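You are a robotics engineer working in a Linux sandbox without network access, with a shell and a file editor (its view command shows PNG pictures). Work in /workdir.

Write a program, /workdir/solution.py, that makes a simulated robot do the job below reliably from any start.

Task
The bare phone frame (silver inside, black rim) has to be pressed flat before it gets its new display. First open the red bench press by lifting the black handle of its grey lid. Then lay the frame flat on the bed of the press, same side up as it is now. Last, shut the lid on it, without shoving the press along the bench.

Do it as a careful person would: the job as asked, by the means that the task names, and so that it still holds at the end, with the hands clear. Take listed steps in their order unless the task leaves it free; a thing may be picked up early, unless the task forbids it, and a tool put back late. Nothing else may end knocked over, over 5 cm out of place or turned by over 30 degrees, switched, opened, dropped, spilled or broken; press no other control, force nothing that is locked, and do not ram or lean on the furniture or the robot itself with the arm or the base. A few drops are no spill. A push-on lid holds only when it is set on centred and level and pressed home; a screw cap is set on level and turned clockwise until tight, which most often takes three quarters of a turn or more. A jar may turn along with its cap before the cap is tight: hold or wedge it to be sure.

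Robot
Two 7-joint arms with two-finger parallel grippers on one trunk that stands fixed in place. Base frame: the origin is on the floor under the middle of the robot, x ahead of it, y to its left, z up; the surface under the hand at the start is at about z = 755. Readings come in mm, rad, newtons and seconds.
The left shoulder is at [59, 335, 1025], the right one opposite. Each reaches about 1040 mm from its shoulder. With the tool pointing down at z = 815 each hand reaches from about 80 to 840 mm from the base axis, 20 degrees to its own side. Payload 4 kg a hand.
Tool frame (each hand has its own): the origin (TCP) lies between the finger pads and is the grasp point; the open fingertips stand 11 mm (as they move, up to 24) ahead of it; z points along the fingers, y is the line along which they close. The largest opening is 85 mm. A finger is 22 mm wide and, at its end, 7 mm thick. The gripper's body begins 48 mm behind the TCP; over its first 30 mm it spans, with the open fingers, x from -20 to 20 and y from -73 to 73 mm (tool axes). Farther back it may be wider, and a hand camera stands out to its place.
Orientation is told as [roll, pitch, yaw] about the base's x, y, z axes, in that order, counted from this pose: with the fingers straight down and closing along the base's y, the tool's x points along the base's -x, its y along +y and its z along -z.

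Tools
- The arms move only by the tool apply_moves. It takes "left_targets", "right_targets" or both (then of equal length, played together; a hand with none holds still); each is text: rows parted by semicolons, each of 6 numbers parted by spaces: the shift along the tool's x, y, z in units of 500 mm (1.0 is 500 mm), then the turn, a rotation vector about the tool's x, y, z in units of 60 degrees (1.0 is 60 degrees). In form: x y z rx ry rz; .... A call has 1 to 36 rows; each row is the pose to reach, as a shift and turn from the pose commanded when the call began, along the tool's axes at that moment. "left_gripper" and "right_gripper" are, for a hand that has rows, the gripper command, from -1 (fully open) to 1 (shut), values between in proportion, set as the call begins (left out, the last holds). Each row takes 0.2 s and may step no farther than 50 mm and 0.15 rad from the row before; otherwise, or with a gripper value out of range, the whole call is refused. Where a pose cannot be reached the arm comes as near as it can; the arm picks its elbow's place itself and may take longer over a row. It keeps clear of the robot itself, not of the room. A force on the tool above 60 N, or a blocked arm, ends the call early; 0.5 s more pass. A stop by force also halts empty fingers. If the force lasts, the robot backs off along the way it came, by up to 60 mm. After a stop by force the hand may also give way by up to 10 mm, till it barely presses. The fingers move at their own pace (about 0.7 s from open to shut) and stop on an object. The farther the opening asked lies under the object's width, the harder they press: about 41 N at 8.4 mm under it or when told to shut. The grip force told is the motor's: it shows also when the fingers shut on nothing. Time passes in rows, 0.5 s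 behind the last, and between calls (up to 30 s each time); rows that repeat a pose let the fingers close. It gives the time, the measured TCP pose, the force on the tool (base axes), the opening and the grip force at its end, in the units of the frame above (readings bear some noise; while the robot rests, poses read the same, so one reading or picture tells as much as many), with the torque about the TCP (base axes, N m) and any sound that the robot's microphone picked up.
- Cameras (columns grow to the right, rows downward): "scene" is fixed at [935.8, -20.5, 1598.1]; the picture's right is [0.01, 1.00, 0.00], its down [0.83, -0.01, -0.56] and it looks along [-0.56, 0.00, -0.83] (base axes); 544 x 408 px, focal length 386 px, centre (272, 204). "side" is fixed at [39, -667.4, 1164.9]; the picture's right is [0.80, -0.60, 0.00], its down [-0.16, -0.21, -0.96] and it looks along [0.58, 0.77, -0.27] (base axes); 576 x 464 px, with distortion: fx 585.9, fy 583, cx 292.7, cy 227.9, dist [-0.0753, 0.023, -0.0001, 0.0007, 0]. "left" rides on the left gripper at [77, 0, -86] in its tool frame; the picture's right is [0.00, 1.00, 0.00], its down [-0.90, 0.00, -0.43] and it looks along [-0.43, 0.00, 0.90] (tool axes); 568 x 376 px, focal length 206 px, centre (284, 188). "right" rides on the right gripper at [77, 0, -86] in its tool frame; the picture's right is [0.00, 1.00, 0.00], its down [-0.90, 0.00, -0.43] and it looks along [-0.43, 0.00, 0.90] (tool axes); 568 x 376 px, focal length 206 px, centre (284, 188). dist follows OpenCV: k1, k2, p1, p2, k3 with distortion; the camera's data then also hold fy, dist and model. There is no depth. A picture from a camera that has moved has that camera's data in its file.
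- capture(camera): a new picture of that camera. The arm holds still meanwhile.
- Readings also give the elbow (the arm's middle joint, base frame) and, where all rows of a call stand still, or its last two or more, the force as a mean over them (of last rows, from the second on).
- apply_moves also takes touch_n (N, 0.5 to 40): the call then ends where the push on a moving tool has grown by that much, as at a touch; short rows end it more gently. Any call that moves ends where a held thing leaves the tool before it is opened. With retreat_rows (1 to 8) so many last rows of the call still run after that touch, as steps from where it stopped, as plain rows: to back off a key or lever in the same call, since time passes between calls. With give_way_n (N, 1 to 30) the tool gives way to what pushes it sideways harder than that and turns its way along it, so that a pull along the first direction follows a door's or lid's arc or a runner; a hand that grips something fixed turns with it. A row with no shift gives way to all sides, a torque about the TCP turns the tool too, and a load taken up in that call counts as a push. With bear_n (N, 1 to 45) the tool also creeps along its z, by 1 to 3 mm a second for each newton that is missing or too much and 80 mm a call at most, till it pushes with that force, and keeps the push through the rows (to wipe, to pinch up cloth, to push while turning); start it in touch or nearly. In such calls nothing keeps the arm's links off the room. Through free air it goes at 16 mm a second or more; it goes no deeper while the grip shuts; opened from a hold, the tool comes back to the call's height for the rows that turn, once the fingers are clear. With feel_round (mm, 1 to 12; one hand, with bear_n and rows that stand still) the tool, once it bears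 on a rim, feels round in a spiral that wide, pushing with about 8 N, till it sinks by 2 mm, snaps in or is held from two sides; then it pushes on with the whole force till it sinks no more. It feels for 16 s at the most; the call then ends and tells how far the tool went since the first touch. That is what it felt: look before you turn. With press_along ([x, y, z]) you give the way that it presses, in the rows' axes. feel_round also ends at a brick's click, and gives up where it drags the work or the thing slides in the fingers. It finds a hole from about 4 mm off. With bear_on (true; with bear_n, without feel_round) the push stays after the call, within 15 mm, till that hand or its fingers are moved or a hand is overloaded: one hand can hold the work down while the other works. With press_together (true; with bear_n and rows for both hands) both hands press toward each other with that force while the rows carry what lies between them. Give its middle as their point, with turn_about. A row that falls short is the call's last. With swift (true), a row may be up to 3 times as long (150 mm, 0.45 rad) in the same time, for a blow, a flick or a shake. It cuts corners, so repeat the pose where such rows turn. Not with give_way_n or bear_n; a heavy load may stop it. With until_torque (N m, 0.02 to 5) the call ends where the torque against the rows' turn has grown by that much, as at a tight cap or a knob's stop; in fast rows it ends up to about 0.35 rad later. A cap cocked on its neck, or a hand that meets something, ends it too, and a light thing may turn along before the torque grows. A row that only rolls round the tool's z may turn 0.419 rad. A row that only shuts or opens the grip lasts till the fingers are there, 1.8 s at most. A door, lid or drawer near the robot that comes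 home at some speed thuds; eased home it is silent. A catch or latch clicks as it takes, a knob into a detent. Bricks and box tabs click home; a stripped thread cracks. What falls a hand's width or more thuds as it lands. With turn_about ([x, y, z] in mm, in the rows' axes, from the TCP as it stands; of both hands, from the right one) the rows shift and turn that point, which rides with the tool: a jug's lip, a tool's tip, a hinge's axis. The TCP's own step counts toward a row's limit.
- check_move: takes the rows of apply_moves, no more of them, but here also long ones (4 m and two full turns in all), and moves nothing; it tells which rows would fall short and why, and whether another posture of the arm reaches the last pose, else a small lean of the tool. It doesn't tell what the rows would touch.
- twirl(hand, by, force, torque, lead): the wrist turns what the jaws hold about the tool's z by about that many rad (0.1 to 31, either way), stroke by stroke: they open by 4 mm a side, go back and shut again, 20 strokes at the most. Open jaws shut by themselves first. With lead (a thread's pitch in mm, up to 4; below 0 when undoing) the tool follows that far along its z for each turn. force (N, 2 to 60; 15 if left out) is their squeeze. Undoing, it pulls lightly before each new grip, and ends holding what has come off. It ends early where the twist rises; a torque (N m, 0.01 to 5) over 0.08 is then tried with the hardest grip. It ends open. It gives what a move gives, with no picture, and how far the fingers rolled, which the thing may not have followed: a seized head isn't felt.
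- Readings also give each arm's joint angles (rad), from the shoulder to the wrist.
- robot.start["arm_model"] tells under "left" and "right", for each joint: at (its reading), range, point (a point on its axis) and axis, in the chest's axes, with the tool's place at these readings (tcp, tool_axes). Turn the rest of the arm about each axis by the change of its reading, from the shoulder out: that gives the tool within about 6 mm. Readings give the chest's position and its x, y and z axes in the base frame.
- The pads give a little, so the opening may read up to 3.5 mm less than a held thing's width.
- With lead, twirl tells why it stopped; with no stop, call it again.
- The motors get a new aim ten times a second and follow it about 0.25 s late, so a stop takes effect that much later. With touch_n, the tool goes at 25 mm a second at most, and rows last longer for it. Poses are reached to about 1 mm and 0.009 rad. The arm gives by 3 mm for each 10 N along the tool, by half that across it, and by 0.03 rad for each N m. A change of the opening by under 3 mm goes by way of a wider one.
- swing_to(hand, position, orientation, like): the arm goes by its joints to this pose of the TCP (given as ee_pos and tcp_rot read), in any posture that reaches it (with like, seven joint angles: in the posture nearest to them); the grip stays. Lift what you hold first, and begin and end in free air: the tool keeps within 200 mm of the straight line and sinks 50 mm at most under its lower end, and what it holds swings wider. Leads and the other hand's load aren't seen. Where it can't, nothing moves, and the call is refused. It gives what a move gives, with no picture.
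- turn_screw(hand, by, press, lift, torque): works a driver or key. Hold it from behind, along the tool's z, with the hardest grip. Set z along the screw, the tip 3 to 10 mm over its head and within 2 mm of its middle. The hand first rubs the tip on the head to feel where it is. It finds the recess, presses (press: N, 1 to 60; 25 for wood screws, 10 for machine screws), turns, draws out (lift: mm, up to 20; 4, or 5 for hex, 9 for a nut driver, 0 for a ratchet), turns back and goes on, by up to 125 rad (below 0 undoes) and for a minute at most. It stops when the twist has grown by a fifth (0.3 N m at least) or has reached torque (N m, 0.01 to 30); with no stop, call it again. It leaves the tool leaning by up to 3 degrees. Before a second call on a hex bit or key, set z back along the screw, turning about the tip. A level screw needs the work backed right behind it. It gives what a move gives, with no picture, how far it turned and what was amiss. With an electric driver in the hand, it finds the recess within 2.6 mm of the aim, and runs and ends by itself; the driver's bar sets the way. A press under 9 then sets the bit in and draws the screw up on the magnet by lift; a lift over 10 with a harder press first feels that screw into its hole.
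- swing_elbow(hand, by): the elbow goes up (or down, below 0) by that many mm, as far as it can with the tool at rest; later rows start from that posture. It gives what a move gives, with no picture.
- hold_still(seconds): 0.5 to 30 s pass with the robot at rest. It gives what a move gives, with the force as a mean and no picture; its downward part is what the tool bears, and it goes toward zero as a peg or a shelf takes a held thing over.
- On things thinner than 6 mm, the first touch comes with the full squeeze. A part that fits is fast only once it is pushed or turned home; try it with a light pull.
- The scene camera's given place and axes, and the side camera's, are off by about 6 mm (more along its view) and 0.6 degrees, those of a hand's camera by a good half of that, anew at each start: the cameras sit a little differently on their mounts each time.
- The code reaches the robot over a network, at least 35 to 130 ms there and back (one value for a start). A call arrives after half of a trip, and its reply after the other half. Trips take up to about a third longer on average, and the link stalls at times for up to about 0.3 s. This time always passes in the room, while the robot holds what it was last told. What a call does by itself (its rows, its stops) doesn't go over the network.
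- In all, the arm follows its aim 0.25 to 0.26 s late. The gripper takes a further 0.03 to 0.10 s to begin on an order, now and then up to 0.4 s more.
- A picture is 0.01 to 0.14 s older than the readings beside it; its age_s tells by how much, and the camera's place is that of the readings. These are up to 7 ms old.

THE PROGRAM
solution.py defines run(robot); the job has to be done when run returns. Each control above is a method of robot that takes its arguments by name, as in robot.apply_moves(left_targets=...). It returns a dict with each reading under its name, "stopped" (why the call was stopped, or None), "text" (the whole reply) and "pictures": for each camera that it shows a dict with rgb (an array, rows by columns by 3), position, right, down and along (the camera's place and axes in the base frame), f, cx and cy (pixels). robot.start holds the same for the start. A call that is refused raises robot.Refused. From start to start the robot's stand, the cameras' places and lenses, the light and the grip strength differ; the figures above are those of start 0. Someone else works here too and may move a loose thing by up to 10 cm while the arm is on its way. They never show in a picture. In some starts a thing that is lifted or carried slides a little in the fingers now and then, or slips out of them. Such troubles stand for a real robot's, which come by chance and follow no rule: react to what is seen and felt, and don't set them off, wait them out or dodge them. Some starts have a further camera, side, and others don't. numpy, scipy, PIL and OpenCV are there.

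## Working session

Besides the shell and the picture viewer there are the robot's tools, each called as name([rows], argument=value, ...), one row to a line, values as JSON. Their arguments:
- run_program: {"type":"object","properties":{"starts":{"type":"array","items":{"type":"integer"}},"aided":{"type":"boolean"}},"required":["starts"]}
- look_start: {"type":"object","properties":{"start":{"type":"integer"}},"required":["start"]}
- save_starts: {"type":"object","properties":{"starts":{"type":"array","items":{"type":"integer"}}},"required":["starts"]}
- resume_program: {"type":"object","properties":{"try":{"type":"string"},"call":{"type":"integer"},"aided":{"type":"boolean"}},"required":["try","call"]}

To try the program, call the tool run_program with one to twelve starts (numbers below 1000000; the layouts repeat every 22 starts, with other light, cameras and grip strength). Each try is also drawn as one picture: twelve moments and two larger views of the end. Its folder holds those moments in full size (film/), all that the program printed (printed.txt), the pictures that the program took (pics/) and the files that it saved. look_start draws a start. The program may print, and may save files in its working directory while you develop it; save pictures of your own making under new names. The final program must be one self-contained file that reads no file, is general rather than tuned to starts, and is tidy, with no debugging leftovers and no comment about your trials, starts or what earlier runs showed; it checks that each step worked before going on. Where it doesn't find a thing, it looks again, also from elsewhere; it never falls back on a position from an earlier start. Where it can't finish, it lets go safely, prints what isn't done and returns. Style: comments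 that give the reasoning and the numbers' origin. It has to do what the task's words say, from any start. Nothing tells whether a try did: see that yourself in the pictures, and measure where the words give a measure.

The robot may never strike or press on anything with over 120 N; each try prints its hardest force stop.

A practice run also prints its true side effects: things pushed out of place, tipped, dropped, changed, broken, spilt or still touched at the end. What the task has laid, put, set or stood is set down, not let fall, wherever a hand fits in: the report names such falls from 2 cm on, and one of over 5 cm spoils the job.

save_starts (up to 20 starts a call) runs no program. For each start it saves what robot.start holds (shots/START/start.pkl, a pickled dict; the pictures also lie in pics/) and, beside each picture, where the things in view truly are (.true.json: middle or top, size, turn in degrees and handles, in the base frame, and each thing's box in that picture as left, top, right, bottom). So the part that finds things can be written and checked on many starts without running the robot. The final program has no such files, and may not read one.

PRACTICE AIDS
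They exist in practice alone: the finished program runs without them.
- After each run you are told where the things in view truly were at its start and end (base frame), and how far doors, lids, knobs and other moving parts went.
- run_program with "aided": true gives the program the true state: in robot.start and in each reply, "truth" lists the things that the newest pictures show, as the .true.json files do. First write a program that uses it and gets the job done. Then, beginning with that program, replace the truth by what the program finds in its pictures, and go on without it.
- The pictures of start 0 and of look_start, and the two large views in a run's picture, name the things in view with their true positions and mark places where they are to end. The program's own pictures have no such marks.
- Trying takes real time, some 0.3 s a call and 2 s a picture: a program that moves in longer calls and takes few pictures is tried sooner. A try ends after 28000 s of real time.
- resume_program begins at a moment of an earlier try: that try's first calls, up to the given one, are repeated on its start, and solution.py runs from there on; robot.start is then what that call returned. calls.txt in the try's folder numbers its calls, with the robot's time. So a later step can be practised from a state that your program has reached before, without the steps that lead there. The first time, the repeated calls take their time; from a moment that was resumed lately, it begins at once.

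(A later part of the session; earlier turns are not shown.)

View /tmp/sheet_018.png

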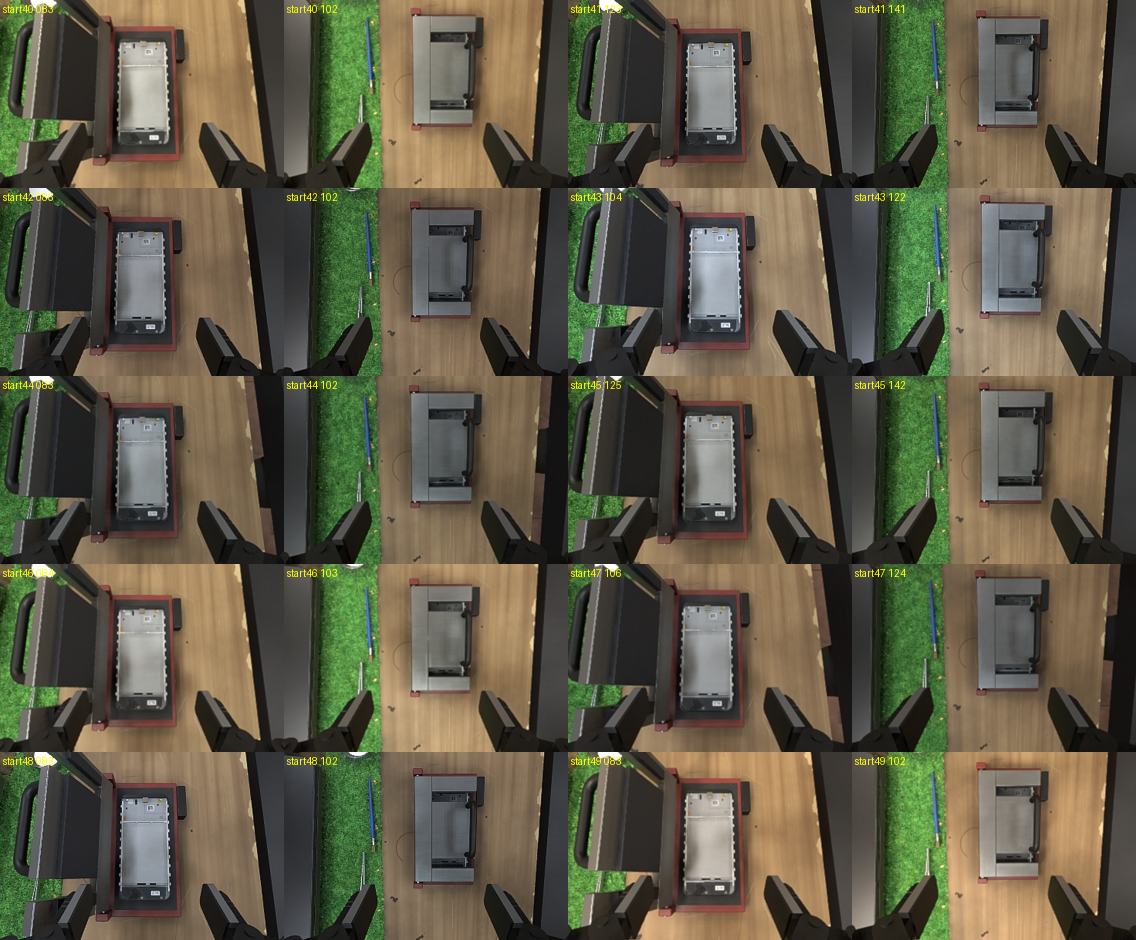

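View /tmp/slips18.png

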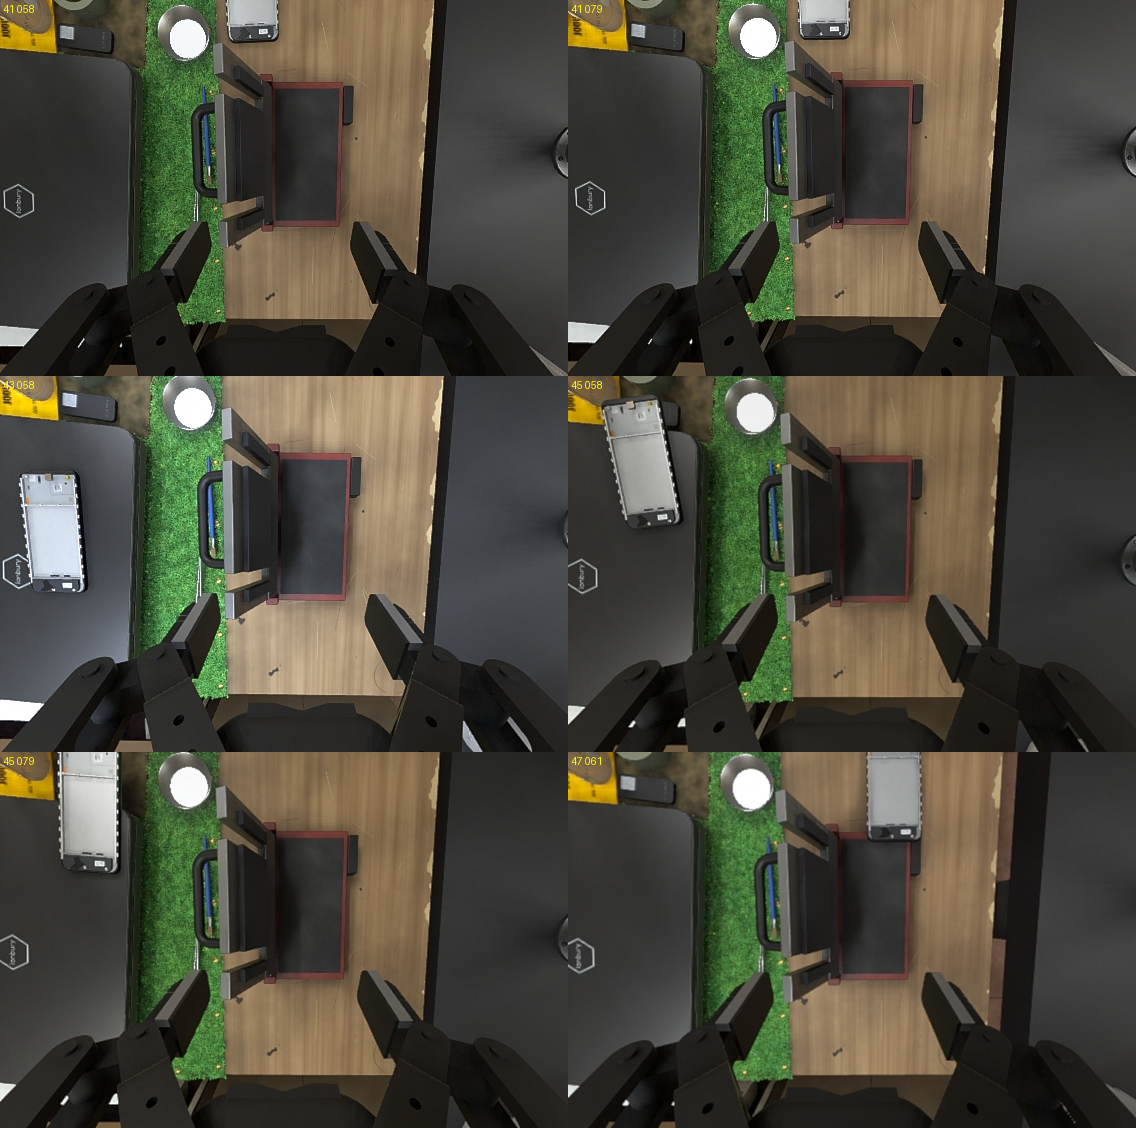

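run_program(starts=[150,251,352,453,554,655,756,857,958,1059,1160,1261])

```text
start 150: the program ran to its end; ended at 231 s after 125 calls; force stops 0; side effects: none; picture: runs/019_start150/film.png
truly, at the start (base frame, mm): press lid middle [370.0, 10.0, 790.0], turned to -4.0 degrees (shut 0.0, open 110.0); phone frame middle [695.0, 20.0, 795.0], turned 90.0 degrees; press bed top [364.0, 10.0, 774.0], turned 90.0 degrees; steel screw dish middle [527.0, -150.0, 768.0], turned 90.0 degrees; glue tin middle [525.0, -235.0, 769.0], turned -90.0 degrees; spray head middle [751.0, -205.0, 884.0], turned 128.0 degrees; blue glue brush middle [505.0, -19.0, 763.0], turned 92.0 degrees; bonding press middle [363.0, 10.0, 777.0], turned -90.0 degrees; steel tweezers middle [523.0, 110.0, 763.0], turned 86.0 degrees; tweezer arm middle [526.0, 99.0, 763.0], turned to -0.0 degrees (shut 0.0, open 4.0); spray trigger middle [765.0, -222.0, 952.0], turned to -0.0 degrees (shut 0.0, open 22.0); tape roll middle [662.0, -205.0, 770.0], turned 90.0 degrees; small black battery middle [667.0, -150.0, 762.0], turned 82.0 degrees; glass cleaner bottle middle [740.0, -190.0, 856.0], turned 128.0 degrees; laptop lid middle [729.0, 67.0, 788.0], turned to -0.0 degrees (shut 0.0, open 130.0); grey laptop middle [729.0, 67.0, 771.0], turned 85.0 degrees
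truly, at the end (base frame, mm): press lid middle [369.0, 10.0, 793.0], turned to -0.3 degrees (shut 0.0, open 110.0); phone frame middle [365.0, 8.0, 778.0], turned 90.0 degrees; press bed top [364.0, 10.0, 774.0], turned 90.0 degrees; bonding press middle [363.0, 10.0, 777.0], turned -90.0 degrees; steel tweezers middle [523.0, 110.0, 763.0], turned 86.0 degrees; tweezer arm middle [526.0, 99.0, 763.0], turned to -0.0 degrees (shut 0.0, open 4.0); blue glue brush middle [505.0, -19.0, 763.0], turned 92.0 degrees; steel screw dish middle [527.0, -150.0, 768.0], turned 90.0 degrees; wireless charging pad middle [530.0, -550.0, 770.0], turned -90.0 degrees; glue tin middle [524.0, -235.0, 769.0], turned -90.0 degrees; laptop lid middle [729.0, 67.0, 788.0], turned to -0.0 degrees (shut 0.0, open 130.0); test button middle [500.0, -660.0, 775.0], slid to -0.0 (shut 0.0, open 2.0); grey laptop middle [729.0, 67.0, 771.0], turned 85.0 degrees; small black battery middle [667.0, -150.0, 762.0], turned 82.0 degrees; spray head middle [751.0, -205.0, 884.0], turned 128.0 degrees
truly, parts that move: press lid turns from 0 (shut) to 110 (open) degrees: -4 at the start, -4 to 110 on the way, -0.3 at the end; tweezer arm turns from 0 (shut) to 4 (open) degrees: -0 at the start, -0 to -0 on the way, -0 at the end; spray trigger turns from 0 (shut) to 22 (open) degrees: -0 at the start, -0 to -0 on the way, -0 at the end; laptop lid turns from 0 (shut) to 130 (open) degrees: -0 at the start, -0 to -0 on the way, -0 at the end; test button slides from 0 (shut) to 2 (open) mm: -0 at the start, -0 to -0 on the way, -0 at the end

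start 251: the program ran to its end; ended at 823 s after 211 calls; force stops 0; side effects: none; picture: runs/019_start251/film.png
truly, at the start (base frame, mm): press lid middle [420.0, 10.0, 790.0], turned to -4.0 degrees (shut 0.0, open 110.0); phone frame middle [745.0, 20.0, 795.0], turned 90.0 degrees; press bed top [414.0, 10.0, 774.0], turned 90.0 degrees; glue tin middle [575.0, -235.0, 769.0], turned -90.0 degrees; steel screw dish middle [577.0, -150.0, 768.0], turned 90.0 degrees; spray head middle [801.0, -205.0, 884.0], turned 128.0 degrees; blue glue brush middle [555.0, -19.0, 763.0], turned 92.0 degrees; tape roll middle [712.0, -205.0, 770.0], turned 90.0 degrees; bonding press middle [413.0, 10.0, 777.0], turned -90.0 degrees; glass cleaner bottle middle [790.0, -190.0, 856.0], turned 128.0 degrees; small black battery middle [717.0, -150.0, 762.0], turned 82.0 degrees; steel tweezers middle [573.0, 110.0, 763.0], turned 86.0 degrees; tweezer arm middle [576.0, 99.0, 763.0], turned to -0.0 degrees (shut 0.0, open 4.0); white usb adapter middle [812.0, -240.0, 763.0], turned 90.0 degrees; yellow screen guard pack middle [847.0, -182.0, 761.0], turned 88.0 degrees; laptop lid middle [779.0, 67.0, 788.0], turned to -0.0 degrees (shut 0.0, open 130.0)
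truly, at the end (base frame, mm): press lid middle [484.0, 10.0, 837.0], turned to 110.0 degrees (shut 0.0, open 110.0); phone frame middle [745.0, 20.0, 795.0], turned 90.0 degrees; press bed top [414.0, 10.0, 774.0], turned 90.0 degrees; spray head middle [801.0, -205.0, 884.0], turned 128.0 degrees; glass cleaner bottle middle [790.0, -190.0, 856.0], turned 128.0 degrees; spray trigger middle [815.0, -222.0, 952.0], turned to -0.0 degrees (shut 0.0, open 22.0); small black battery middle [717.0, -150.0, 762.0], turned 82.0 degrees; tape roll middle [712.0, -205.0, 770.0], turned 90.0 degrees; steel screw dish middle [577.0, -150.0, 768.0], turned 90.0 degrees; yellow screen guard pack middle [847.0, -182.0, 761.0], turned 88.0 degrees; white usb adapter middle [812.0, -240.0, 763.0], turned 90.0 degrees; glue tin middle [575.0, -235.0, 769.0], turned -90.0 degrees; laptop lid middle [779.0, 67.0, 788.0], turned to -0.0 degrees (shut 0.0, open 130.0); blue glue brush middle [555.0, -19.0, 763.0], turned 92.0 degrees; grey laptop middle [779.0, 67.0, 771.0], turned 85.0 degrees; top black phone middle [920.0, -199.0, 785.0], turned 84.0 degrees
truly, parts that move: press lid turns from 0 (shut) to 110 (open) degrees: -4 at the start, -4 to 110 on the way, 110 at the end; tweezer arm turns from 0 (shut) to 4 (open) degrees: -0 at the start, -0 to -0 on the way, -0 at the end; laptop lid turns from 0 (shut) to 130 (open) degrees: -0 at the start, -0 to -0 on the way, -0 at the end; test button slides from 0 (shut) to 2 (open) mm: -0 at the start, -0 to -0 on the way, -0 at the end; spray trigger turns from 0 (shut) to 22 (open) degrees: -0 at the start, -0 to -0 on the way, -0 at the end; top black phone side button slides from 0 (shut) to 1 (open) mm: -0 at the start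, -0 to -0 on the way, -0 at the end
Not done: lay the frame on the bed, shut the lid on the frame (the frame was not found).

start 352: the program ran to its end; ended at 155 s after 82 calls; force stops 0; side effects: none; picture: runs/019_start352/film.png
truly, at the start (base frame, mm): press lid middle [420.0, 10.0, 790.0], turned to -4.0 degrees (shut 0.0, open 110.0); phone frame middle [745.0, 21.0, 795.0], turned 90.0 degrees; press bed top [414.0, 10.0, 774.0], turned 90.0 degrees; glue tin middle [575.0, -235.0, 769.0], turned -90.0 degrees; steel screw dish middle [577.0, -150.0, 768.0], turned 90.0 degrees; spray head middle [801.0, -204.0, 884.0], turned 128.0 degrees; steel tweezers middle [573.0, 110.0, 763.0], turned 86.0 degrees; spray trigger middle [815.0, -222.0, 952.0], turned to -0.0 degrees (shut 0.0, open 22.0); tweezer arm middle [576.0, 99.0, 763.0], turned to -0.0 degrees (shut 0.0, open 4.0); tape roll middle [712.0, -205.0, 770.0], turned 90.0 degrees; blue glue brush middle [555.0, -18.0, 763.0], turned 92.0 degrees; glass cleaner bottle middle [790.0, -190.0, 856.0], turned 128.0 degrees; bonding press middle [413.0, 10.0, 777.0], turned -90.0 degrees; small black battery middle [717.0, -150.0, 762.0], turned 82.0 degrees; wireless charging pad middle [580.0, -550.0, 770.0], turned -90.0 degrees; white usb adapter middle [812.0, -240.0, 763.0], turned 90.0 degrees
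truly, at the end (base frame, mm): press lid middle [419.0, 10.0, 793.0], turned to -0.3 degrees (shut 0.0, open 110.0); phone frame middle [415.0, 10.0, 778.0], turned 90.0 degrees; press bed top [414.0, 10.0, 774.0], turned 90.0 degrees; bonding press middle [413.0, 10.0, 777.0], turned -90.0 degrees; steel tweezers middle [573.0, 110.0, 763.0], turned 86.0 degrees; tweezer arm middle [576.0, 99.0, 763.0], turned to -0.0 degrees (shut 0.0, open 4.0); blue glue brush middle [555.0, -18.0, 763.0], turned 92.0 degrees; steel screw dish middle [577.0, -150.0, 768.0], turned 90.0 degrees; wireless charging pad middle [580.0, -550.0, 770.0], turned -90.0 degrees; laptop lid middle [779.0, 68.0, 788.0], turned to -0.0 degrees (shut 0.0, open 130.0); grey laptop middle [779.0, 68.0, 771.0], turned 85.0 degrees; glue tin middle [575.0, -235.0, 769.0], turned -90.0 degrees; small black battery middle [717.0, -150.0, 762.0], turned 82.0 degrees; test button middle [550.0, -660.0, 775.0], slid to -0.0 (shut 0.0, open 2.0); spray head middle [801.0, -204.0, 884.0], turned 128.0 degrees
truly, parts that move: press lid turns from 0 (shut) to 110 (open) degrees: -4 at the start, -4 to 110 on the way, -0.3 at the end; spray trigger turns from 0 (shut) to 22 (open) degrees: -0 at the start, -0 to -0 on the way, -0 at the end; tweezer arm turns from 0 (shut) to 4 (open) degrees: -0 at the start, -0 to -0 on the way, -0 at the end; test button slides from 0 (shut) to 2 (open) mm: -0 at the start, -0 to -0 on the way, -0 at the end; laptop lid turns from 0 (shut) to 130 (open) degrees: -0 at the start, -0 to -0 on the way, -0 at the end; new phone display flex cable turns from 0 (shut) to 170 (open) degrees: -0 at the start, -0 to -0 on the way, -0 at the end

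start 453: the program ran to its end; ended at 159 s after 82 calls; force stops 0; side effects: none; picture: runs/019_start453/film.png
truly, at the start (base frame, mm): press lid middle [370.0, 10.0, 790.0], turned to -4.0 degrees (shut 0.0, open 110.0); phone frame middle [695.0, 20.0, 795.0], turned 90.0 degrees; press bed top [364.0, 10.0, 774.0], turned 90.0 degrees; steel tweezers middle [523.0, 110.0, 763.0], turned 86.0 degrees; tweezer arm middle [526.0, 99.0, 763.0], turned to -0.0 degrees (shut 0.0, open 4.0); steel screw dish middle [527.0, -150.0, 768.0], turned 90.0 degrees; glue tin middle [525.0, -235.0, 769.0], turned -90.0 degrees; spray head middle [751.0, -205.0, 884.0], turned 128.0 degrees; blue glue brush middle [505.0, -19.0, 763.0], turned 92.0 degrees; bonding press middle [363.0, 10.0, 777.0], turned -90.0 degrees; laptop lid middle [729.0, 67.0, 788.0], turned to -0.0 degrees (shut 0.0, open 130.0); spray trigger middle [765.0, -222.0, 952.0], turned to -0.0 degrees (shut 0.0, open 22.0); plain paper sheet middle [758.0, 163.0, 761.0]; grey laptop middle [729.0, 67.0, 771.0], turned 85.0 degrees; ruled sheet middle [774.0, 156.0, 760.0]; tape roll middle [662.0, -205.0, 770.0], turned 90.0 degrees
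truly, at the end (base frame, mm): press lid middle [369.0, 10.0, 793.0], turned to -0.3 degrees (shut 0.0, open 110.0); phone frame middle [363.0, 11.0, 778.0], turned 90.0 degrees; press bed top [364.0, 10.0, 774.0], turned 90.0 degrees; bonding press middle [363.0, 10.0, 777.0], turned -90.0 degrees; steel tweezers middle [523.0, 110.0, 763.0], turned 86.0 degrees; tweezer arm middle [526.0, 99.0, 763.0], turned to -0.0 degrees (shut 0.0, open 4.0); blue glue brush middle [505.0, -19.0, 763.0], turned 92.0 degrees; steel screw dish middle [527.0, -150.0, 768.0], turned 90.0 degrees; wireless charging pad middle [530.0, -550.0, 770.0], turned -90.0 degrees; glue tin middle [525.0, -235.0, 769.0], turned -90.0 degrees; laptop lid middle [729.0, 67.0, 788.0], turned to -0.0 degrees (shut 0.0, open 130.0); test button middle [500.0, -660.0, 775.0], slid to -0.0 (shut 0.0, open 2.0); grey laptop middle [729.0, 67.0, 771.0], turned 85.0 degrees; small black battery middle [667.0, -150.0, 762.0], turned 82.0 degrees; spray head middle [751.0, -205.0, 884.0], turned 128.0 degrees
truly, parts that move: press lid turns from 0 (shut) to 110 (open) degrees: -4 at the start, -4 to 110 on the way, -0.3 at the end; tweezer arm turns from 0 (shut) to 4 (open) degrees: -0 at the start, -0 to -0 on the way, -0 at the end; laptop lid turns from 0 (shut) to 130 (open) degrees: -0 at the start, -0 to -0 on the way, -0 at the end; spray trigger turns from 0 (shut) to 22 (open) degrees: -0 at the start, -0 to -0 on the way, -0 at the end; test button slides from 0 (shut) to 2 (open) mm: -0 at the start, -0 to -0 on the way, -0 at the end; new phone display flex cable turns from 0 (shut) to 170 (open) degrees: -0 at the start, -0 to -0 on the way, -0 at the end

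start 554: the program ran to its end; ended at 154 s after 82 calls; force stops 0; side effects: none; picture: runs/019_start554/film.png
truly, at the start (base frame, mm): press lid middle [370.0, -40.0, 790.0], turned to -4.0 degrees (shut 0.0, open 110.0); phone frame middle [695.0, -29.0, 795.0], turned 90.0 degrees; press bed top [364.0, -40.0, 774.0], turned 90.0 degrees; steel tweezers middle [523.0, 60.0, 763.0], turned 86.0 degrees; tweezer arm middle [526.0, 49.0, 763.0], turned to -0.0 degrees (shut 0.0, open 4.0); glue tin middle [525.0, -285.0, 769.0], turned -90.0 degrees; spray head middle [751.0, -254.0, 884.0], turned 128.0 degrees; steel screw dish middle [527.0, -200.0, 768.0], turned 90.0 degrees; spray trigger middle [765.0, -272.0, 952.0], turned to -0.0 degrees (shut 0.0, open 22.0); tape roll middle [662.0, -255.0, 770.0], turned 90.0 degrees; blue glue brush middle [505.0, -68.0, 763.0], turned 92.0 degrees; laptop lid middle [729.0, 18.0, 788.0], turned to -0.0 degrees (shut 0.0, open 130.0); glass cleaner bottle middle [740.0, -240.0, 856.0], turned 128.0 degrees; plain paper sheet middle [758.0, 114.0, 761.0]; small black battery middle [667.0, -200.0, 762.0], turned 82.0 degrees; grey laptop middle [729.0, 18.0, 771.0], turned 85.0 degrees
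truly, at the end (base frame, mm): press lid middle [369.0, -40.0, 793.0], turned to -0.3 degrees (shut 0.0, open 110.0); phone frame middle [366.0, -41.0, 778.0], turned 90.0 degrees; press bed top [364.0, -40.0, 774.0], turned 90.0 degrees; bonding press middle [363.0, -40.0, 777.0], turned -90.0 degrees; steel tweezers middle [523.0, 60.0, 763.0], turned 86.0 degrees; tweezer arm middle [526.0, 49.0, 763.0], turned to -0.0 degrees (shut 0.0, open 4.0); blue glue brush middle [505.0, -68.0, 763.0], turned 92.0 degrees; steel screw dish middle [527.0, -200.0, 768.0], turned 90.0 degrees; glue tin middle [525.0, -285.0, 769.0], turned -90.0 degrees; wireless charging pad middle [530.0, -600.0, 770.0], turned -90.0 degrees; laptop lid middle [729.0, 18.0, 788.0], turned to -0.0 degrees (shut 0.0, open 130.0); spray head middle [751.0, -254.0, 884.0], turned 128.0 degrees; grey laptop middle [729.0, 18.0, 771.0], turned 85.0 degrees; spray trigger middle [765.0, -272.0, 952.0], turned to -0.0 degrees (shut 0.0, open 22.0); small black battery middle [667.0, -200.0, 762.0], turned 82.0 degrees; test button middle [500.0, -710.0, 775.0], slid to -0.0 (shut 0.0, open 2.0)
truly, parts that move: press lid turns from 0 (shut) to 110 (open) degrees: -4 at the start, -4 to 110 on the way, -0.3 at the end; tweezer arm turns from 0 (shut) to 4 (open) degrees: -0 at the start, -0 to -0 on the way, -0 at the end; spray trigger turns from 0 (shut) to 22 (open) degrees: -0 at the start, -0 to -0 on the way, -0 at the end; laptop lid turns from 0 (shut) to 130 (open) degrees: -0 at the start, -0 to -0 on the way, -0 at the end; test button slides from 0 (shut) to 2 (open) mm: -0 at the start, -0 to -0 on the way, -0 at the end

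start 655: the program ran to its end; ended at 26 s after 11 calls; force stops 0; side effects: none; picture: runs/019_start655/film.png
truly, at the start (base frame, mm): press lid middle [370.0, 10.0, 790.0], turned to -4.0 degrees (shut 0.0, open 110.0); phone frame middle [695.0, 21.0, 795.0], turned 90.0 degrees; press bed top [364.0, 10.0, 774.0], turned 90.0 degrees; glue tin middle [525.0, -235.0, 769.0], turned -90.0 degrees; steel screw dish middle [527.0, -150.0, 768.0], turned 90.0 degrees; spray head middle [751.0, -204.0, 884.0], turned 128.0 degrees; steel tweezers middle [523.0, 110.0, 763.0], turned 86.0 degrees; tweezer arm middle [526.0, 99.0, 763.0], turned to -0.0 degrees (shut 0.0, open 4.0); spray trigger middle [765.0, -222.0, 952.0], turned to -0.0 degrees (shut 0.0, open 22.0); bonding press middle [363.0, 10.0, 777.0], turned -90.0 degrees; blue glue brush middle [505.0, -18.0, 763.0], turned 92.0 degrees; tape roll middle [662.0, -205.0, 770.0], turned 90.0 degrees; glass cleaner bottle middle [740.0, -190.0, 856.0], turned 128.0 degrees; small black battery middle [667.0, -150.0, 762.0], turned 82.0 degrees; laptop lid middle [729.0, 68.0, 788.0], turned to -0.0 degrees (shut 0.0, open 130.0); plain paper sheet middle [758.0, 164.0, 761.0]
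truly, at the end (base frame, mm): press lid middle [370.0, 10.0, 790.0], turned to -4.0 degrees (shut 0.0, open 110.0); phone frame middle [695.0, 21.0, 795.0], turned 90.0 degrees; press bed top [364.0, 10.0, 774.0], turned 90.0 degrees; bonding press middle [363.0, 10.0, 777.0], turned -90.0 degrees; blue glue brush middle [505.0, -18.0, 763.0], turned 92.0 degrees; steel tweezers middle [523.0, 110.0, 763.0], turned 86.0 degrees; tweezer arm middle [526.0, 99.0, 763.0], turned to -0.0 degrees (shut 0.0, open 4.0); steel screw dish middle [527.0, -150.0, 768.0], turned 90.0 degrees; wireless charging pad middle [530.0, -550.0, 770.0], turned -90.0 degrees; glue tin middle [525.0, -235.0, 769.0], turned -90.0 degrees; test button middle [500.0, -660.0, 775.0], slid to -0.0 (shut 0.0, open 2.0); spray head middle [751.0, -204.0, 884.0], turned 128.0 degrees; laptop lid middle [729.0, 68.0, 788.0], turned to -0.0 degrees (shut 0.0, open 130.0); small black battery middle [667.0, -150.0, 762.0], turned 82.0 degrees; grey laptop middle [729.0, 68.0, 771.0], turned 85.0 degrees
truly, parts that move: press lid turns from 0 (shut) to 110 (open) degrees: -4 at the start, -4 to -4 on the way, -4 at the end; tweezer arm turns from 0 (shut) to 4 (open) degrees: -0 at the start, -0 to -0 on the way, -0 at the end; spray trigger turns from 0 (shut) to 22 (open) degrees: -0 at the start, -0 to -0 on the way, -0 at the end; laptop lid turns from 0 (shut) to 130 (open) degrees: -0 at the start, -0 to -0 on the way, -0 at the end; test button slides from 0 (shut) to 2 (open) mm: -0 at the start, -0 to -0 on the way, -0 at the end
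Not done: open the lid, lay the frame on the bed, shut the lid on the frame (the arm was stopped on its way).

start 756: the program ran to its end; ended at 155 s after 82 calls; force stops 0; side effects: none; picture: runs/019_start756/film.png
truly, at the start (base frame, mm): press lid middle [370.0, 10.0, 790.0], turned to -4.0 degrees (shut 0.0, open 110.0); phone frame middle [695.0, 21.0, 795.0], turned 90.0 degrees; press bed top [364.0, 10.0, 774.0], turned 90.0 degrees; spray head middle [751.0, -204.0, 884.0], turned 128.0 degrees; steel screw dish middle [527.0, -150.0, 768.0], turned 90.0 degrees; blue glue brush middle [505.0, -18.0, 763.0], turned 92.0 degrees; glue tin middle [525.0, -235.0, 769.0], turned -90.0 degrees; bonding press middle [363.0, 10.0, 777.0], turned -90.0 degrees; spray trigger middle [765.0, -222.0, 952.0], turned to -0.0 degrees (shut 0.0, open 22.0); steel tweezers middle [523.0, 110.0, 763.0], turned 86.0 degrees; tweezer arm middle [526.0, 99.0, 763.0], turned to -0.0 degrees (shut 0.0, open 4.0); tape roll middle [662.0, -205.0, 770.0], turned 90.0 degrees; small black battery middle [667.0, -150.0, 762.0], turned 82.0 degrees; glass cleaner bottle middle [740.0, -190.0, 856.0], turned 128.0 degrees
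truly, at the end (base frame, mm): press lid middle [369.0, 10.0, 793.0], turned to -0.3 degrees (shut 0.0, open 110.0); phone frame middle [365.0, 11.0, 778.0], turned 90.0 degrees; press bed top [364.0, 10.0, 774.0], turned 90.0 degrees; bonding press middle [363.0, 10.0, 777.0], turned -90.0 degrees; steel tweezers middle [523.0, 110.0, 763.0], turned 86.0 degrees; tweezer arm middle [526.0, 99.0, 763.0], turned to -0.0 degrees (shut 0.0, open 4.0); blue glue brush middle [505.0, -18.0, 763.0], turned 92.0 degrees; steel screw dish middle [527.0, -150.0, 768.0], turned 90.0 degrees; wireless charging pad middle [530.0, -550.0, 770.0], turned -90.0 degrees; glue tin middle [525.0, -235.0, 769.0], turned -90.0 degrees; laptop lid middle [729.0, 68.0, 788.0], turned to -0.0 degrees (shut 0.0, open 130.0); test button middle [500.0, -660.0, 775.0], slid to -0.0 (shut 0.0, open 2.0); grey laptop middle [729.0, 68.0, 771.0], turned 85.0 degrees; small black battery middle [667.0, -150.0, 762.0], turned 82.0 degrees; spray head middle [751.0, -204.0, 884.0], turned 128.0 degrees
truly, parts that move: press lid turns from 0 (shut) to 110 (open) degrees: -4 at the start, -4 to 110 on the way, -0.3 at the end; spray trigger turns from 0 (shut) to 22 (open) degrees: -0 at the start, -0 to -0 on the way, -0 at the end; tweezer arm turns from 0 (shut) to 4 (open) degrees: -0 at the start, -0 to -0 on the way, -0 at the end; test button slides from 0 (shut) to 2 (open) mm: -0 at the start, -0 to -0 on the way, -0 at the end; laptop lid turns from 0 (shut) to 130 (open) degrees: -0 at the start, -0 to -0 on the way, -0 at the end; new phone display flex cable turns from 0 (shut) to 170 (open) degrees: -0 at the start, -0 to -0 on the way, -0 at the end

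start 857: the program ran to its end; ended at 157 s after 82 calls; force stops 0; side effects: none; picture: runs/019_start857/film.png
truly, at the start (base frame, mm): press lid middle [370.0, 10.0, 790.0], turned to -4.0 degrees (shut 0.0, open 110.0); phone frame middle [695.0, 21.0, 795.0], turned 90.0 degrees; press bed top [364.0, 10.0, 774.0], turned 90.0 degrees; steel tweezers middle [523.0, 110.0, 763.0], turned 86.0 degrees; tweezer arm middle [526.0, 99.0, 763.0], turned to -0.0 degrees (shut 0.0, open 4.0); spray head middle [751.0, -204.0, 884.0], turned 128.0 degrees; steel screw dish middle [527.0, -150.0, 768.0], turned 90.0 degrees; glue tin middle [525.0, -235.0, 769.0], turned -90.0 degrees; blue glue brush middle [505.0, -18.0, 763.0], turned 92.0 degrees; bonding press middle [363.0, 10.0, 777.0], turned -90.0 degrees; spray trigger middle [765.0, -222.0, 952.0], turned to -0.0 degrees (shut 0.0, open 22.0); plain paper sheet middle [758.0, 164.0, 761.0]; tape roll middle [662.0, -205.0, 770.0], turned 90.0 degrees; laptop lid middle [729.0, 68.0, 788.0], turned to -0.0 degrees (shut 0.0, open 130.0); small black battery middle [667.0, -150.0, 762.0], turned 82.0 degrees; glass cleaner bottle middle [740.0, -190.0, 856.0], turned 128.0 degrees
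truly, at the end (base frame, mm): press lid middle [369.0, 10.0, 793.0], turned to -0.3 degrees (shut 0.0, open 110.0); phone frame middle [364.0, 11.0, 778.0], turned 90.0 degrees; press bed top [364.0, 10.0, 774.0], turned 90.0 degrees; bonding press middle [363.0, 10.0, 777.0], turned -90.0 degrees; steel tweezers middle [523.0, 110.0, 763.0], turned 86.0 degrees; tweezer arm middle [526.0, 99.0, 763.0], turned to -0.0 degrees (shut 0.0, open 4.0); blue glue brush middle [505.0, -18.0, 763.0], turned 92.0 degrees; steel screw dish middle [527.0, -150.0, 768.0], turned 90.0 degrees; wireless charging pad middle [530.0, -550.0, 770.0], turned -90.0 degrees; glue tin middle [525.0, -235.0, 769.0], turned -90.0 degrees; laptop lid middle [729.0, 68.0, 788.0], turned to -0.0 degrees (shut 0.0, open 130.0); test button middle [500.0, -660.0, 775.0], slid to -0.0 (shut 0.0, open 2.0); grey laptop middle [729.0, 68.0, 771.0], turned 85.0 degrees; small black battery middle [667.0, -150.0, 762.0], turned 82.0 degrees; spray head middle [751.0, -204.0, 884.0], turned 128.0 degrees
truly, parts that move: press lid turns from 0 (shut) to 110 (open) degrees: -4 at the start, -4 to 110 on the way, -0.3 at the end; tweezer arm turns from 0 (shut) to 4 (open) degrees: -0 at the start, -0 to -0 on the way, -0 at the end; spray trigger turns from 0 (shut) to 22 (open) degrees: -0 at the start, -0 to -0 on the way, -0 at the end; laptop lid turns from 0 (shut) to 130 (open) degrees: -0 at the start, -0 to -0 on the way, -0 at the end; test button slides from 0 (shut) to 2 (open) mm: -0 at the start, -0 to -0 on the way, -0 at the end; new phone display flex cable turns from 0 (shut) to 170 (open) degrees: -0 at the start, -0 to -0 on the way, -0 at the end

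start 958: the program ran to its end; ended at 159 s after 82 calls; force stops 0; side effects: none; picture: runs/019_start958/film.png
truly, at the start (base frame, mm): press lid middle [370.0, -40.0, 790.0], turned to -4.0 degrees (shut 0.0, open 110.0); phone frame middle [695.0, -29.0, 795.0], turned 90.0 degrees; press bed top [364.0, -40.0, 774.0], turned 90.0 degrees; spray head middle [751.0, -254.0, 884.0], turned 128.0 degrees; spray trigger middle [765.0, -272.0, 952.0], turned to -0.0 degrees (shut 0.0, open 22.0); glue tin middle [525.0, -285.0, 769.0], turned -90.0 degrees; steel screw dish middle [527.0, -200.0, 768.0], turned 90.0 degrees; glass cleaner bottle middle [740.0, -240.0, 856.0], turned 128.0 degrees; steel tweezers middle [523.0, 60.0, 763.0], turned 86.0 degrees; tape roll middle [662.0, -255.0, 770.0], turned 90.0 degrees; tweezer arm middle [526.0, 49.0, 763.0], turned to -0.0 degrees (shut 0.0, open 4.0); blue glue brush middle [505.0, -68.0, 763.0], turned 92.0 degrees; small black battery middle [667.0, -200.0, 762.0], turned 82.0 degrees; bonding press middle [363.0, -40.0, 777.0], turned -90.0 degrees; white usb adapter middle [762.0, -290.0, 763.0], turned 90.0 degrees; laptop lid middle [729.0, 18.0, 788.0], turned to -0.0 degrees (shut 0.0, open 130.0)
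truly, at the end (base frame, mm): press lid middle [369.0, -40.0, 793.0], turned to -0.3 degrees (shut 0.0, open 110.0); phone frame middle [366.0, -41.0, 778.0], turned 90.0 degrees; press bed top [364.0, -40.0, 774.0], turned 90.0 degrees; bonding press middle [363.0, -40.0, 777.0], turned -90.0 degrees; steel tweezers middle [523.0, 60.0, 763.0], turned 86.0 degrees; tweezer arm middle [526.0, 49.0, 763.0], turned to -0.0 degrees (shut 0.0, open 4.0); blue glue brush middle [505.0, -68.0, 763.0], turned 92.0 degrees; steel screw dish middle [527.0, -200.0, 768.0], turned 90.0 degrees; glue tin middle [525.0, -285.0, 769.0], turned -90.0 degrees; wireless charging pad middle [530.0, -600.0, 770.0], turned -90.0 degrees; laptop lid middle [729.0, 18.0, 788.0], turned to -0.0 degrees (shut 0.0, open 130.0); grey laptop middle [729.0, 18.0, 771.0], turned 85.0 degrees; spray head middle [751.0, -254.0, 884.0], turned 128.0 degrees; spray trigger middle [765.0, -272.0, 952.0], turned to -0.0 degrees (shut 0.0, open 22.0); small black battery middle [667.0, -200.0, 762.0], turned 82.0 degrees
truly, parts that move: press lid turns from 0 (shut) to 110 (open) degrees: -4 at the start, -4 to 110 on the way, -0.3 at the end; spray trigger turns from 0 (shut) to 22 (open) degrees: -0 at the start, -0 to -0 on the way, -0 at the end; tweezer arm turns from 0 (shut) to 4 (open) degrees: -0 at the start, -0 to -0 on the way, -0 at the end; laptop lid turns from 0 (shut) to 130 (open) degrees: -0 at the start, -0 to -0 on the way, -0 at the end; new phone display flex cable turns from 0 (shut) to 170 (open) degrees: -0 at the start, -0 to -0 on the way, -0 at the end

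start 1059: the program ran to its end; ended at 153 s after 82 calls; force stops 0; side effects: none; picture: runs/019_start1059/film.png
truly, at the start (base frame, mm): press lid middle [420.0, 10.0, 790.0], turned to -4.0 degrees (shut 0.0, open 110.0); phone frame middle [745.0, 21.0, 795.0], turned 90.0 degrees; press bed top [414.0, 10.0, 774.0], turned 90.0 degrees; glue tin middle [575.0, -235.0, 769.0], turned -90.0 degrees; steel screw dish middle [577.0, -150.0, 768.0], turned 90.0 degrees; spray head middle [801.0, -204.0, 884.0], turned 128.0 degrees; spray trigger middle [815.0, -222.0, 952.0], turned to -0.0 degrees (shut 0.0, open 22.0); tape roll middle [712.0, -205.0, 770.0], turned 90.0 degrees; bonding press middle [413.0, 10.0, 777.0], turned -90.0 degrees; blue glue brush middle [555.0, -18.0, 763.0], turned 92.0 degrees; steel tweezers middle [573.0, 110.0, 763.0], turned 86.0 degrees; tweezer arm middle [576.0, 99.0, 763.0], turned to -0.0 degrees (shut 0.0, open 4.0); small black battery middle [717.0, -150.0, 762.0], turned 82.0 degrees; glass cleaner bottle middle [790.0, -190.0, 856.0], turned 128.0 degrees; wireless charging pad middle [580.0, -550.0, 770.0], turned -90.0 degrees; white usb adapter middle [812.0, -240.0, 763.0], turned 90.0 degrees
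truly, at the end (base frame, mm): press lid middle [419.0, 10.0, 793.0], turned to -0.3 degrees (shut 0.0, open 110.0); phone frame middle [414.0, 10.0, 778.0], turned 90.0 degrees; press bed top [414.0, 10.0, 774.0], turned 90.0 degrees; bonding press middle [413.0, 10.0, 777.0], turned -90.0 degrees; steel tweezers middle [573.0, 110.0, 763.0], turned 86.0 degrees; tweezer arm middle [576.0, 99.0, 763.0], turned to -0.0 degrees (shut 0.0, open 4.0); blue glue brush middle [555.0, -18.0, 763.0], turned 92.0 degrees; steel screw dish middle [577.0, -150.0, 768.0], turned 90.0 degrees; wireless charging pad middle [580.0, -550.0, 770.0], turned -90.0 degrees; laptop lid middle [779.0, 68.0, 788.0], turned to -0.0 degrees (shut 0.0, open 130.0); grey laptop middle [779.0, 68.0, 771.0], turned 85.0 degrees; glue tin middle [575.0, -235.0, 769.0], turned -90.0 degrees; test button middle [550.0, -660.0, 775.0], slid to -0.0 (shut 0.0, open 2.0); small black battery middle [717.0, -150.0, 762.0], turned 82.0 degrees; spray head middle [801.0, -204.0, 884.0], turned 128.0 degrees
truly, parts that move: press lid turns from 0 (shut) to 110 (open) degrees: -4 at the start, -4 to 110 on the way, -0.3 at the end; spray trigger turns from 0 (shut) to 22 (open) degrees: -0 at the start, -0 to -0 on the way, -0 at the end; tweezer arm turns from 0 (shut) to 4 (open) degrees: -0 at the start, -0 to -0 on the way, -0 at the end; test button slides from 0 (shut) to 2 (open) mm: -0 at the start, -0 to -0 on the way, -0 at the end; laptop lid turns from 0 (shut) to 130 (open) degrees: -0 at the start, -0 to -0 on the way, -0 at the end; new phone display flex cable turns from 0 (shut) to 170 (open) degrees: -0 at the start, -0 to -0 on the way, -0 at the end

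start 1160: the program ran to its end; ended at 158 s after 82 calls; force stops 0; side effects: none; picture: runs/019_start1160/film.png
truly, at the start (base frame, mm): press lid middle [370.0, -40.0, 790.0], turned to -4.0 degrees (shut 0.0, open 110.0); phone frame middle [695.0, -29.0, 795.0], turned 90.0 degrees; press bed top [364.0, -40.0, 774.0], turned 90.0 degrees; spray head middle [751.0, -254.0, 884.0], turned 128.0 degrees; glue tin middle [525.0, -285.0, 769.0], turned -90.0 degrees; spray trigger middle [765.0, -272.0, 952.0], turned to -0.0 degrees (shut 0.0, open 22.0); steel screw dish middle [527.0, -200.0, 768.0], turned 90.0 degrees; tape roll middle [662.0, -255.0, 770.0], turned 90.0 degrees; steel tweezers middle [523.0, 60.0, 763.0], turned 86.0 degrees; glass cleaner bottle middle [740.0, -240.0, 856.0], turned 128.0 degrees; tweezer arm middle [526.0, 49.0, 763.0], turned to -0.0 degrees (shut 0.0, open 4.0); blue glue brush middle [505.0, -68.0, 763.0], turned 92.0 degrees; small black battery middle [667.0, -200.0, 762.0], turned 82.0 degrees; bonding press middle [363.0, -40.0, 777.0], turned -90.0 degrees; white usb adapter middle [762.0, -290.0, 763.0], turned 90.0 degrees; laptop lid middle [729.0, 18.0, 788.0], turned to -0.0 degrees (shut 0.0, open 130.0)
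truly, at the end (base frame, mm): press lid middle [369.0, -40.0, 793.0], turned to -0.3 degrees (shut 0.0, open 110.0); phone frame middle [365.0, -40.0, 778.0], turned 90.0 degrees; press bed top [364.0, -40.0, 774.0], turned 90.0 degrees; bonding press middle [363.0, -40.0, 777.0], turned -90.0 degrees; steel tweezers middle [523.0, 60.0, 763.0], turned 86.0 degrees; tweezer arm middle [526.0, 49.0, 763.0], turned to -0.0 degrees (shut 0.0, open 4.0); blue glue brush middle [505.0, -68.0, 763.0], turned 92.0 degrees; steel screw dish middle [527.0, -200.0, 768.0], turned 90.0 degrees; glue tin middle [525.0, -285.0, 769.0], turned -90.0 degrees; wireless charging pad middle [530.0, -600.0, 770.0], turned -90.0 degrees; laptop lid middle [729.0, 18.0, 788.0], turned to -0.0 degrees (shut 0.0, open 130.0); grey laptop middle [729.0, 18.0, 771.0], turned 85.0 degrees; spray head middle [751.0, -254.0, 884.0], turned 128.0 degrees; spray trigger middle [765.0, -272.0, 952.0], turned to -0.0 degrees (shut 0.0, open 22.0); small black battery middle [667.0, -200.0, 762.0], turned 82.0 degrees
truly, parts that move: press lid turns from 0 (shut) to 110 (open) degrees: -4 at the start, -4 to 110 on the way, -0.3 at the end; spray trigger turns from 0 (shut) to 22 (open) degrees: -0 at the start, -0 to -0 on the way, -0 at the end; tweezer arm turns from 0 (shut) to 4 (open) degrees: -0 at the start, -0 to -0 on the way, -0 at the end; laptop lid turns from 0 (shut) to 130 (open) degrees: -0 at the start, -0 to -0 on the way, -0 at the end; new phone display flex cable turns from 0 (shut) to 170 (open) degrees: -0 at the start, -0 to -0 on the way, -0 at the end

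start 1261: the program ran to its end; ended at 156 s after 82 calls; force stops 0; side effects: none; picture: runs/019_start1261/film.png
truly, at the start (base frame, mm): press lid middle [370.0, -40.0, 790.0], turned to -4.0 degrees (shut 0.0, open 110.0); phone frame middle [695.0, -29.0, 795.0], turned 90.0 degrees; press bed top [364.0, -40.0, 774.0], turned 90.0 degrees; spray head middle [751.0, -254.0, 884.0], turned 128.0 degrees; steel screw dish middle [527.0, -200.0, 768.0], turned 90.0 degrees; glue tin middle [525.0, -285.0, 769.0], turned -90.0 degrees; spray trigger middle [765.0, -272.0, 952.0], turned to -0.0 degrees (shut 0.0, open 22.0); steel tweezers middle [523.0, 60.0, 763.0], turned 86.0 degrees; tweezer arm middle [526.0, 49.0, 763.0], turned to -0.0 degrees (shut 0.0, open 4.0); blue glue brush middle [505.0, -68.0, 763.0], turned 92.0 degrees; tape roll middle [662.0, -255.0, 770.0], turned 90.0 degrees; glass cleaner bottle middle [740.0, -240.0, 856.0], turned 128.0 degrees; small black battery middle [667.0, -200.0, 762.0], turned 82.0 degrees; bonding press middle [363.0, -40.0, 777.0], turned -90.0 degrees; laptop lid middle [729.0, 18.0, 788.0], turned to -0.0 degrees (shut 0.0, open 130.0); grey laptop middle [729.0, 18.0, 771.0], turned 85.0 degrees
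truly, at the end (base frame, mm): press lid middle [369.0, -40.0, 793.0], turned to -0.3 degrees (shut 0.0, open 110.0); phone frame middle [365.0, -40.0, 778.0], turned 90.0 degrees; press bed top [364.0, -40.0, 774.0], turned 90.0 degrees; bonding press middle [363.0, -40.0, 777.0], turned -90.0 degrees; steel tweezers middle [523.0, 60.0, 763.0], turned 86.0 degrees; tweezer arm middle [526.0, 49.0, 763.0], turned to -0.0 degrees (shut 0.0, open 4.0); blue glue brush middle [505.0, -68.0, 763.0], turned 92.0 degrees; steel screw dish middle [527.0, -200.0, 768.0], turned 90.0 degrees; glue tin middle [525.0, -285.0, 769.0], turned -90.0 degrees; wireless charging pad middle [530.0, -600.0, 770.0], turned -90.0 degrees; laptop lid middle [729.0, 18.0, 788.0], turned to -0.0 degrees (shut 0.0, open 130.0); grey laptop middle [729.0, 18.0, 771.0], turned 85.0 degrees; spray head middle [751.0, -254.0, 884.0], turned 128.0 degrees; small black battery middle [667.0, -200.0, 762.0], turned 82.0 degrees; spray trigger middle [765.0, -272.0, 952.0], turned to -0.0 degrees (shut 0.0, open 22.0)
truly, parts that move: press lid turns from 0 (shut) to 110 (open) degrees: -4 at the start, -4 to 110 on the way, -0.3 at the end; spray trigger turns from 0 (shut) to 22 (open) degrees: -0 at the start, -0 to -0 on the way, -0 at the end; tweezer arm turns from 0 (shut) to 4 (open) degrees: -0 at the start, -0 to -0 on the way, -0 at the end; laptop lid turns from 0 (shut) to 130 (open) degrees: -0 at the start, -0 to -0 on the way, -0 at the end
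```

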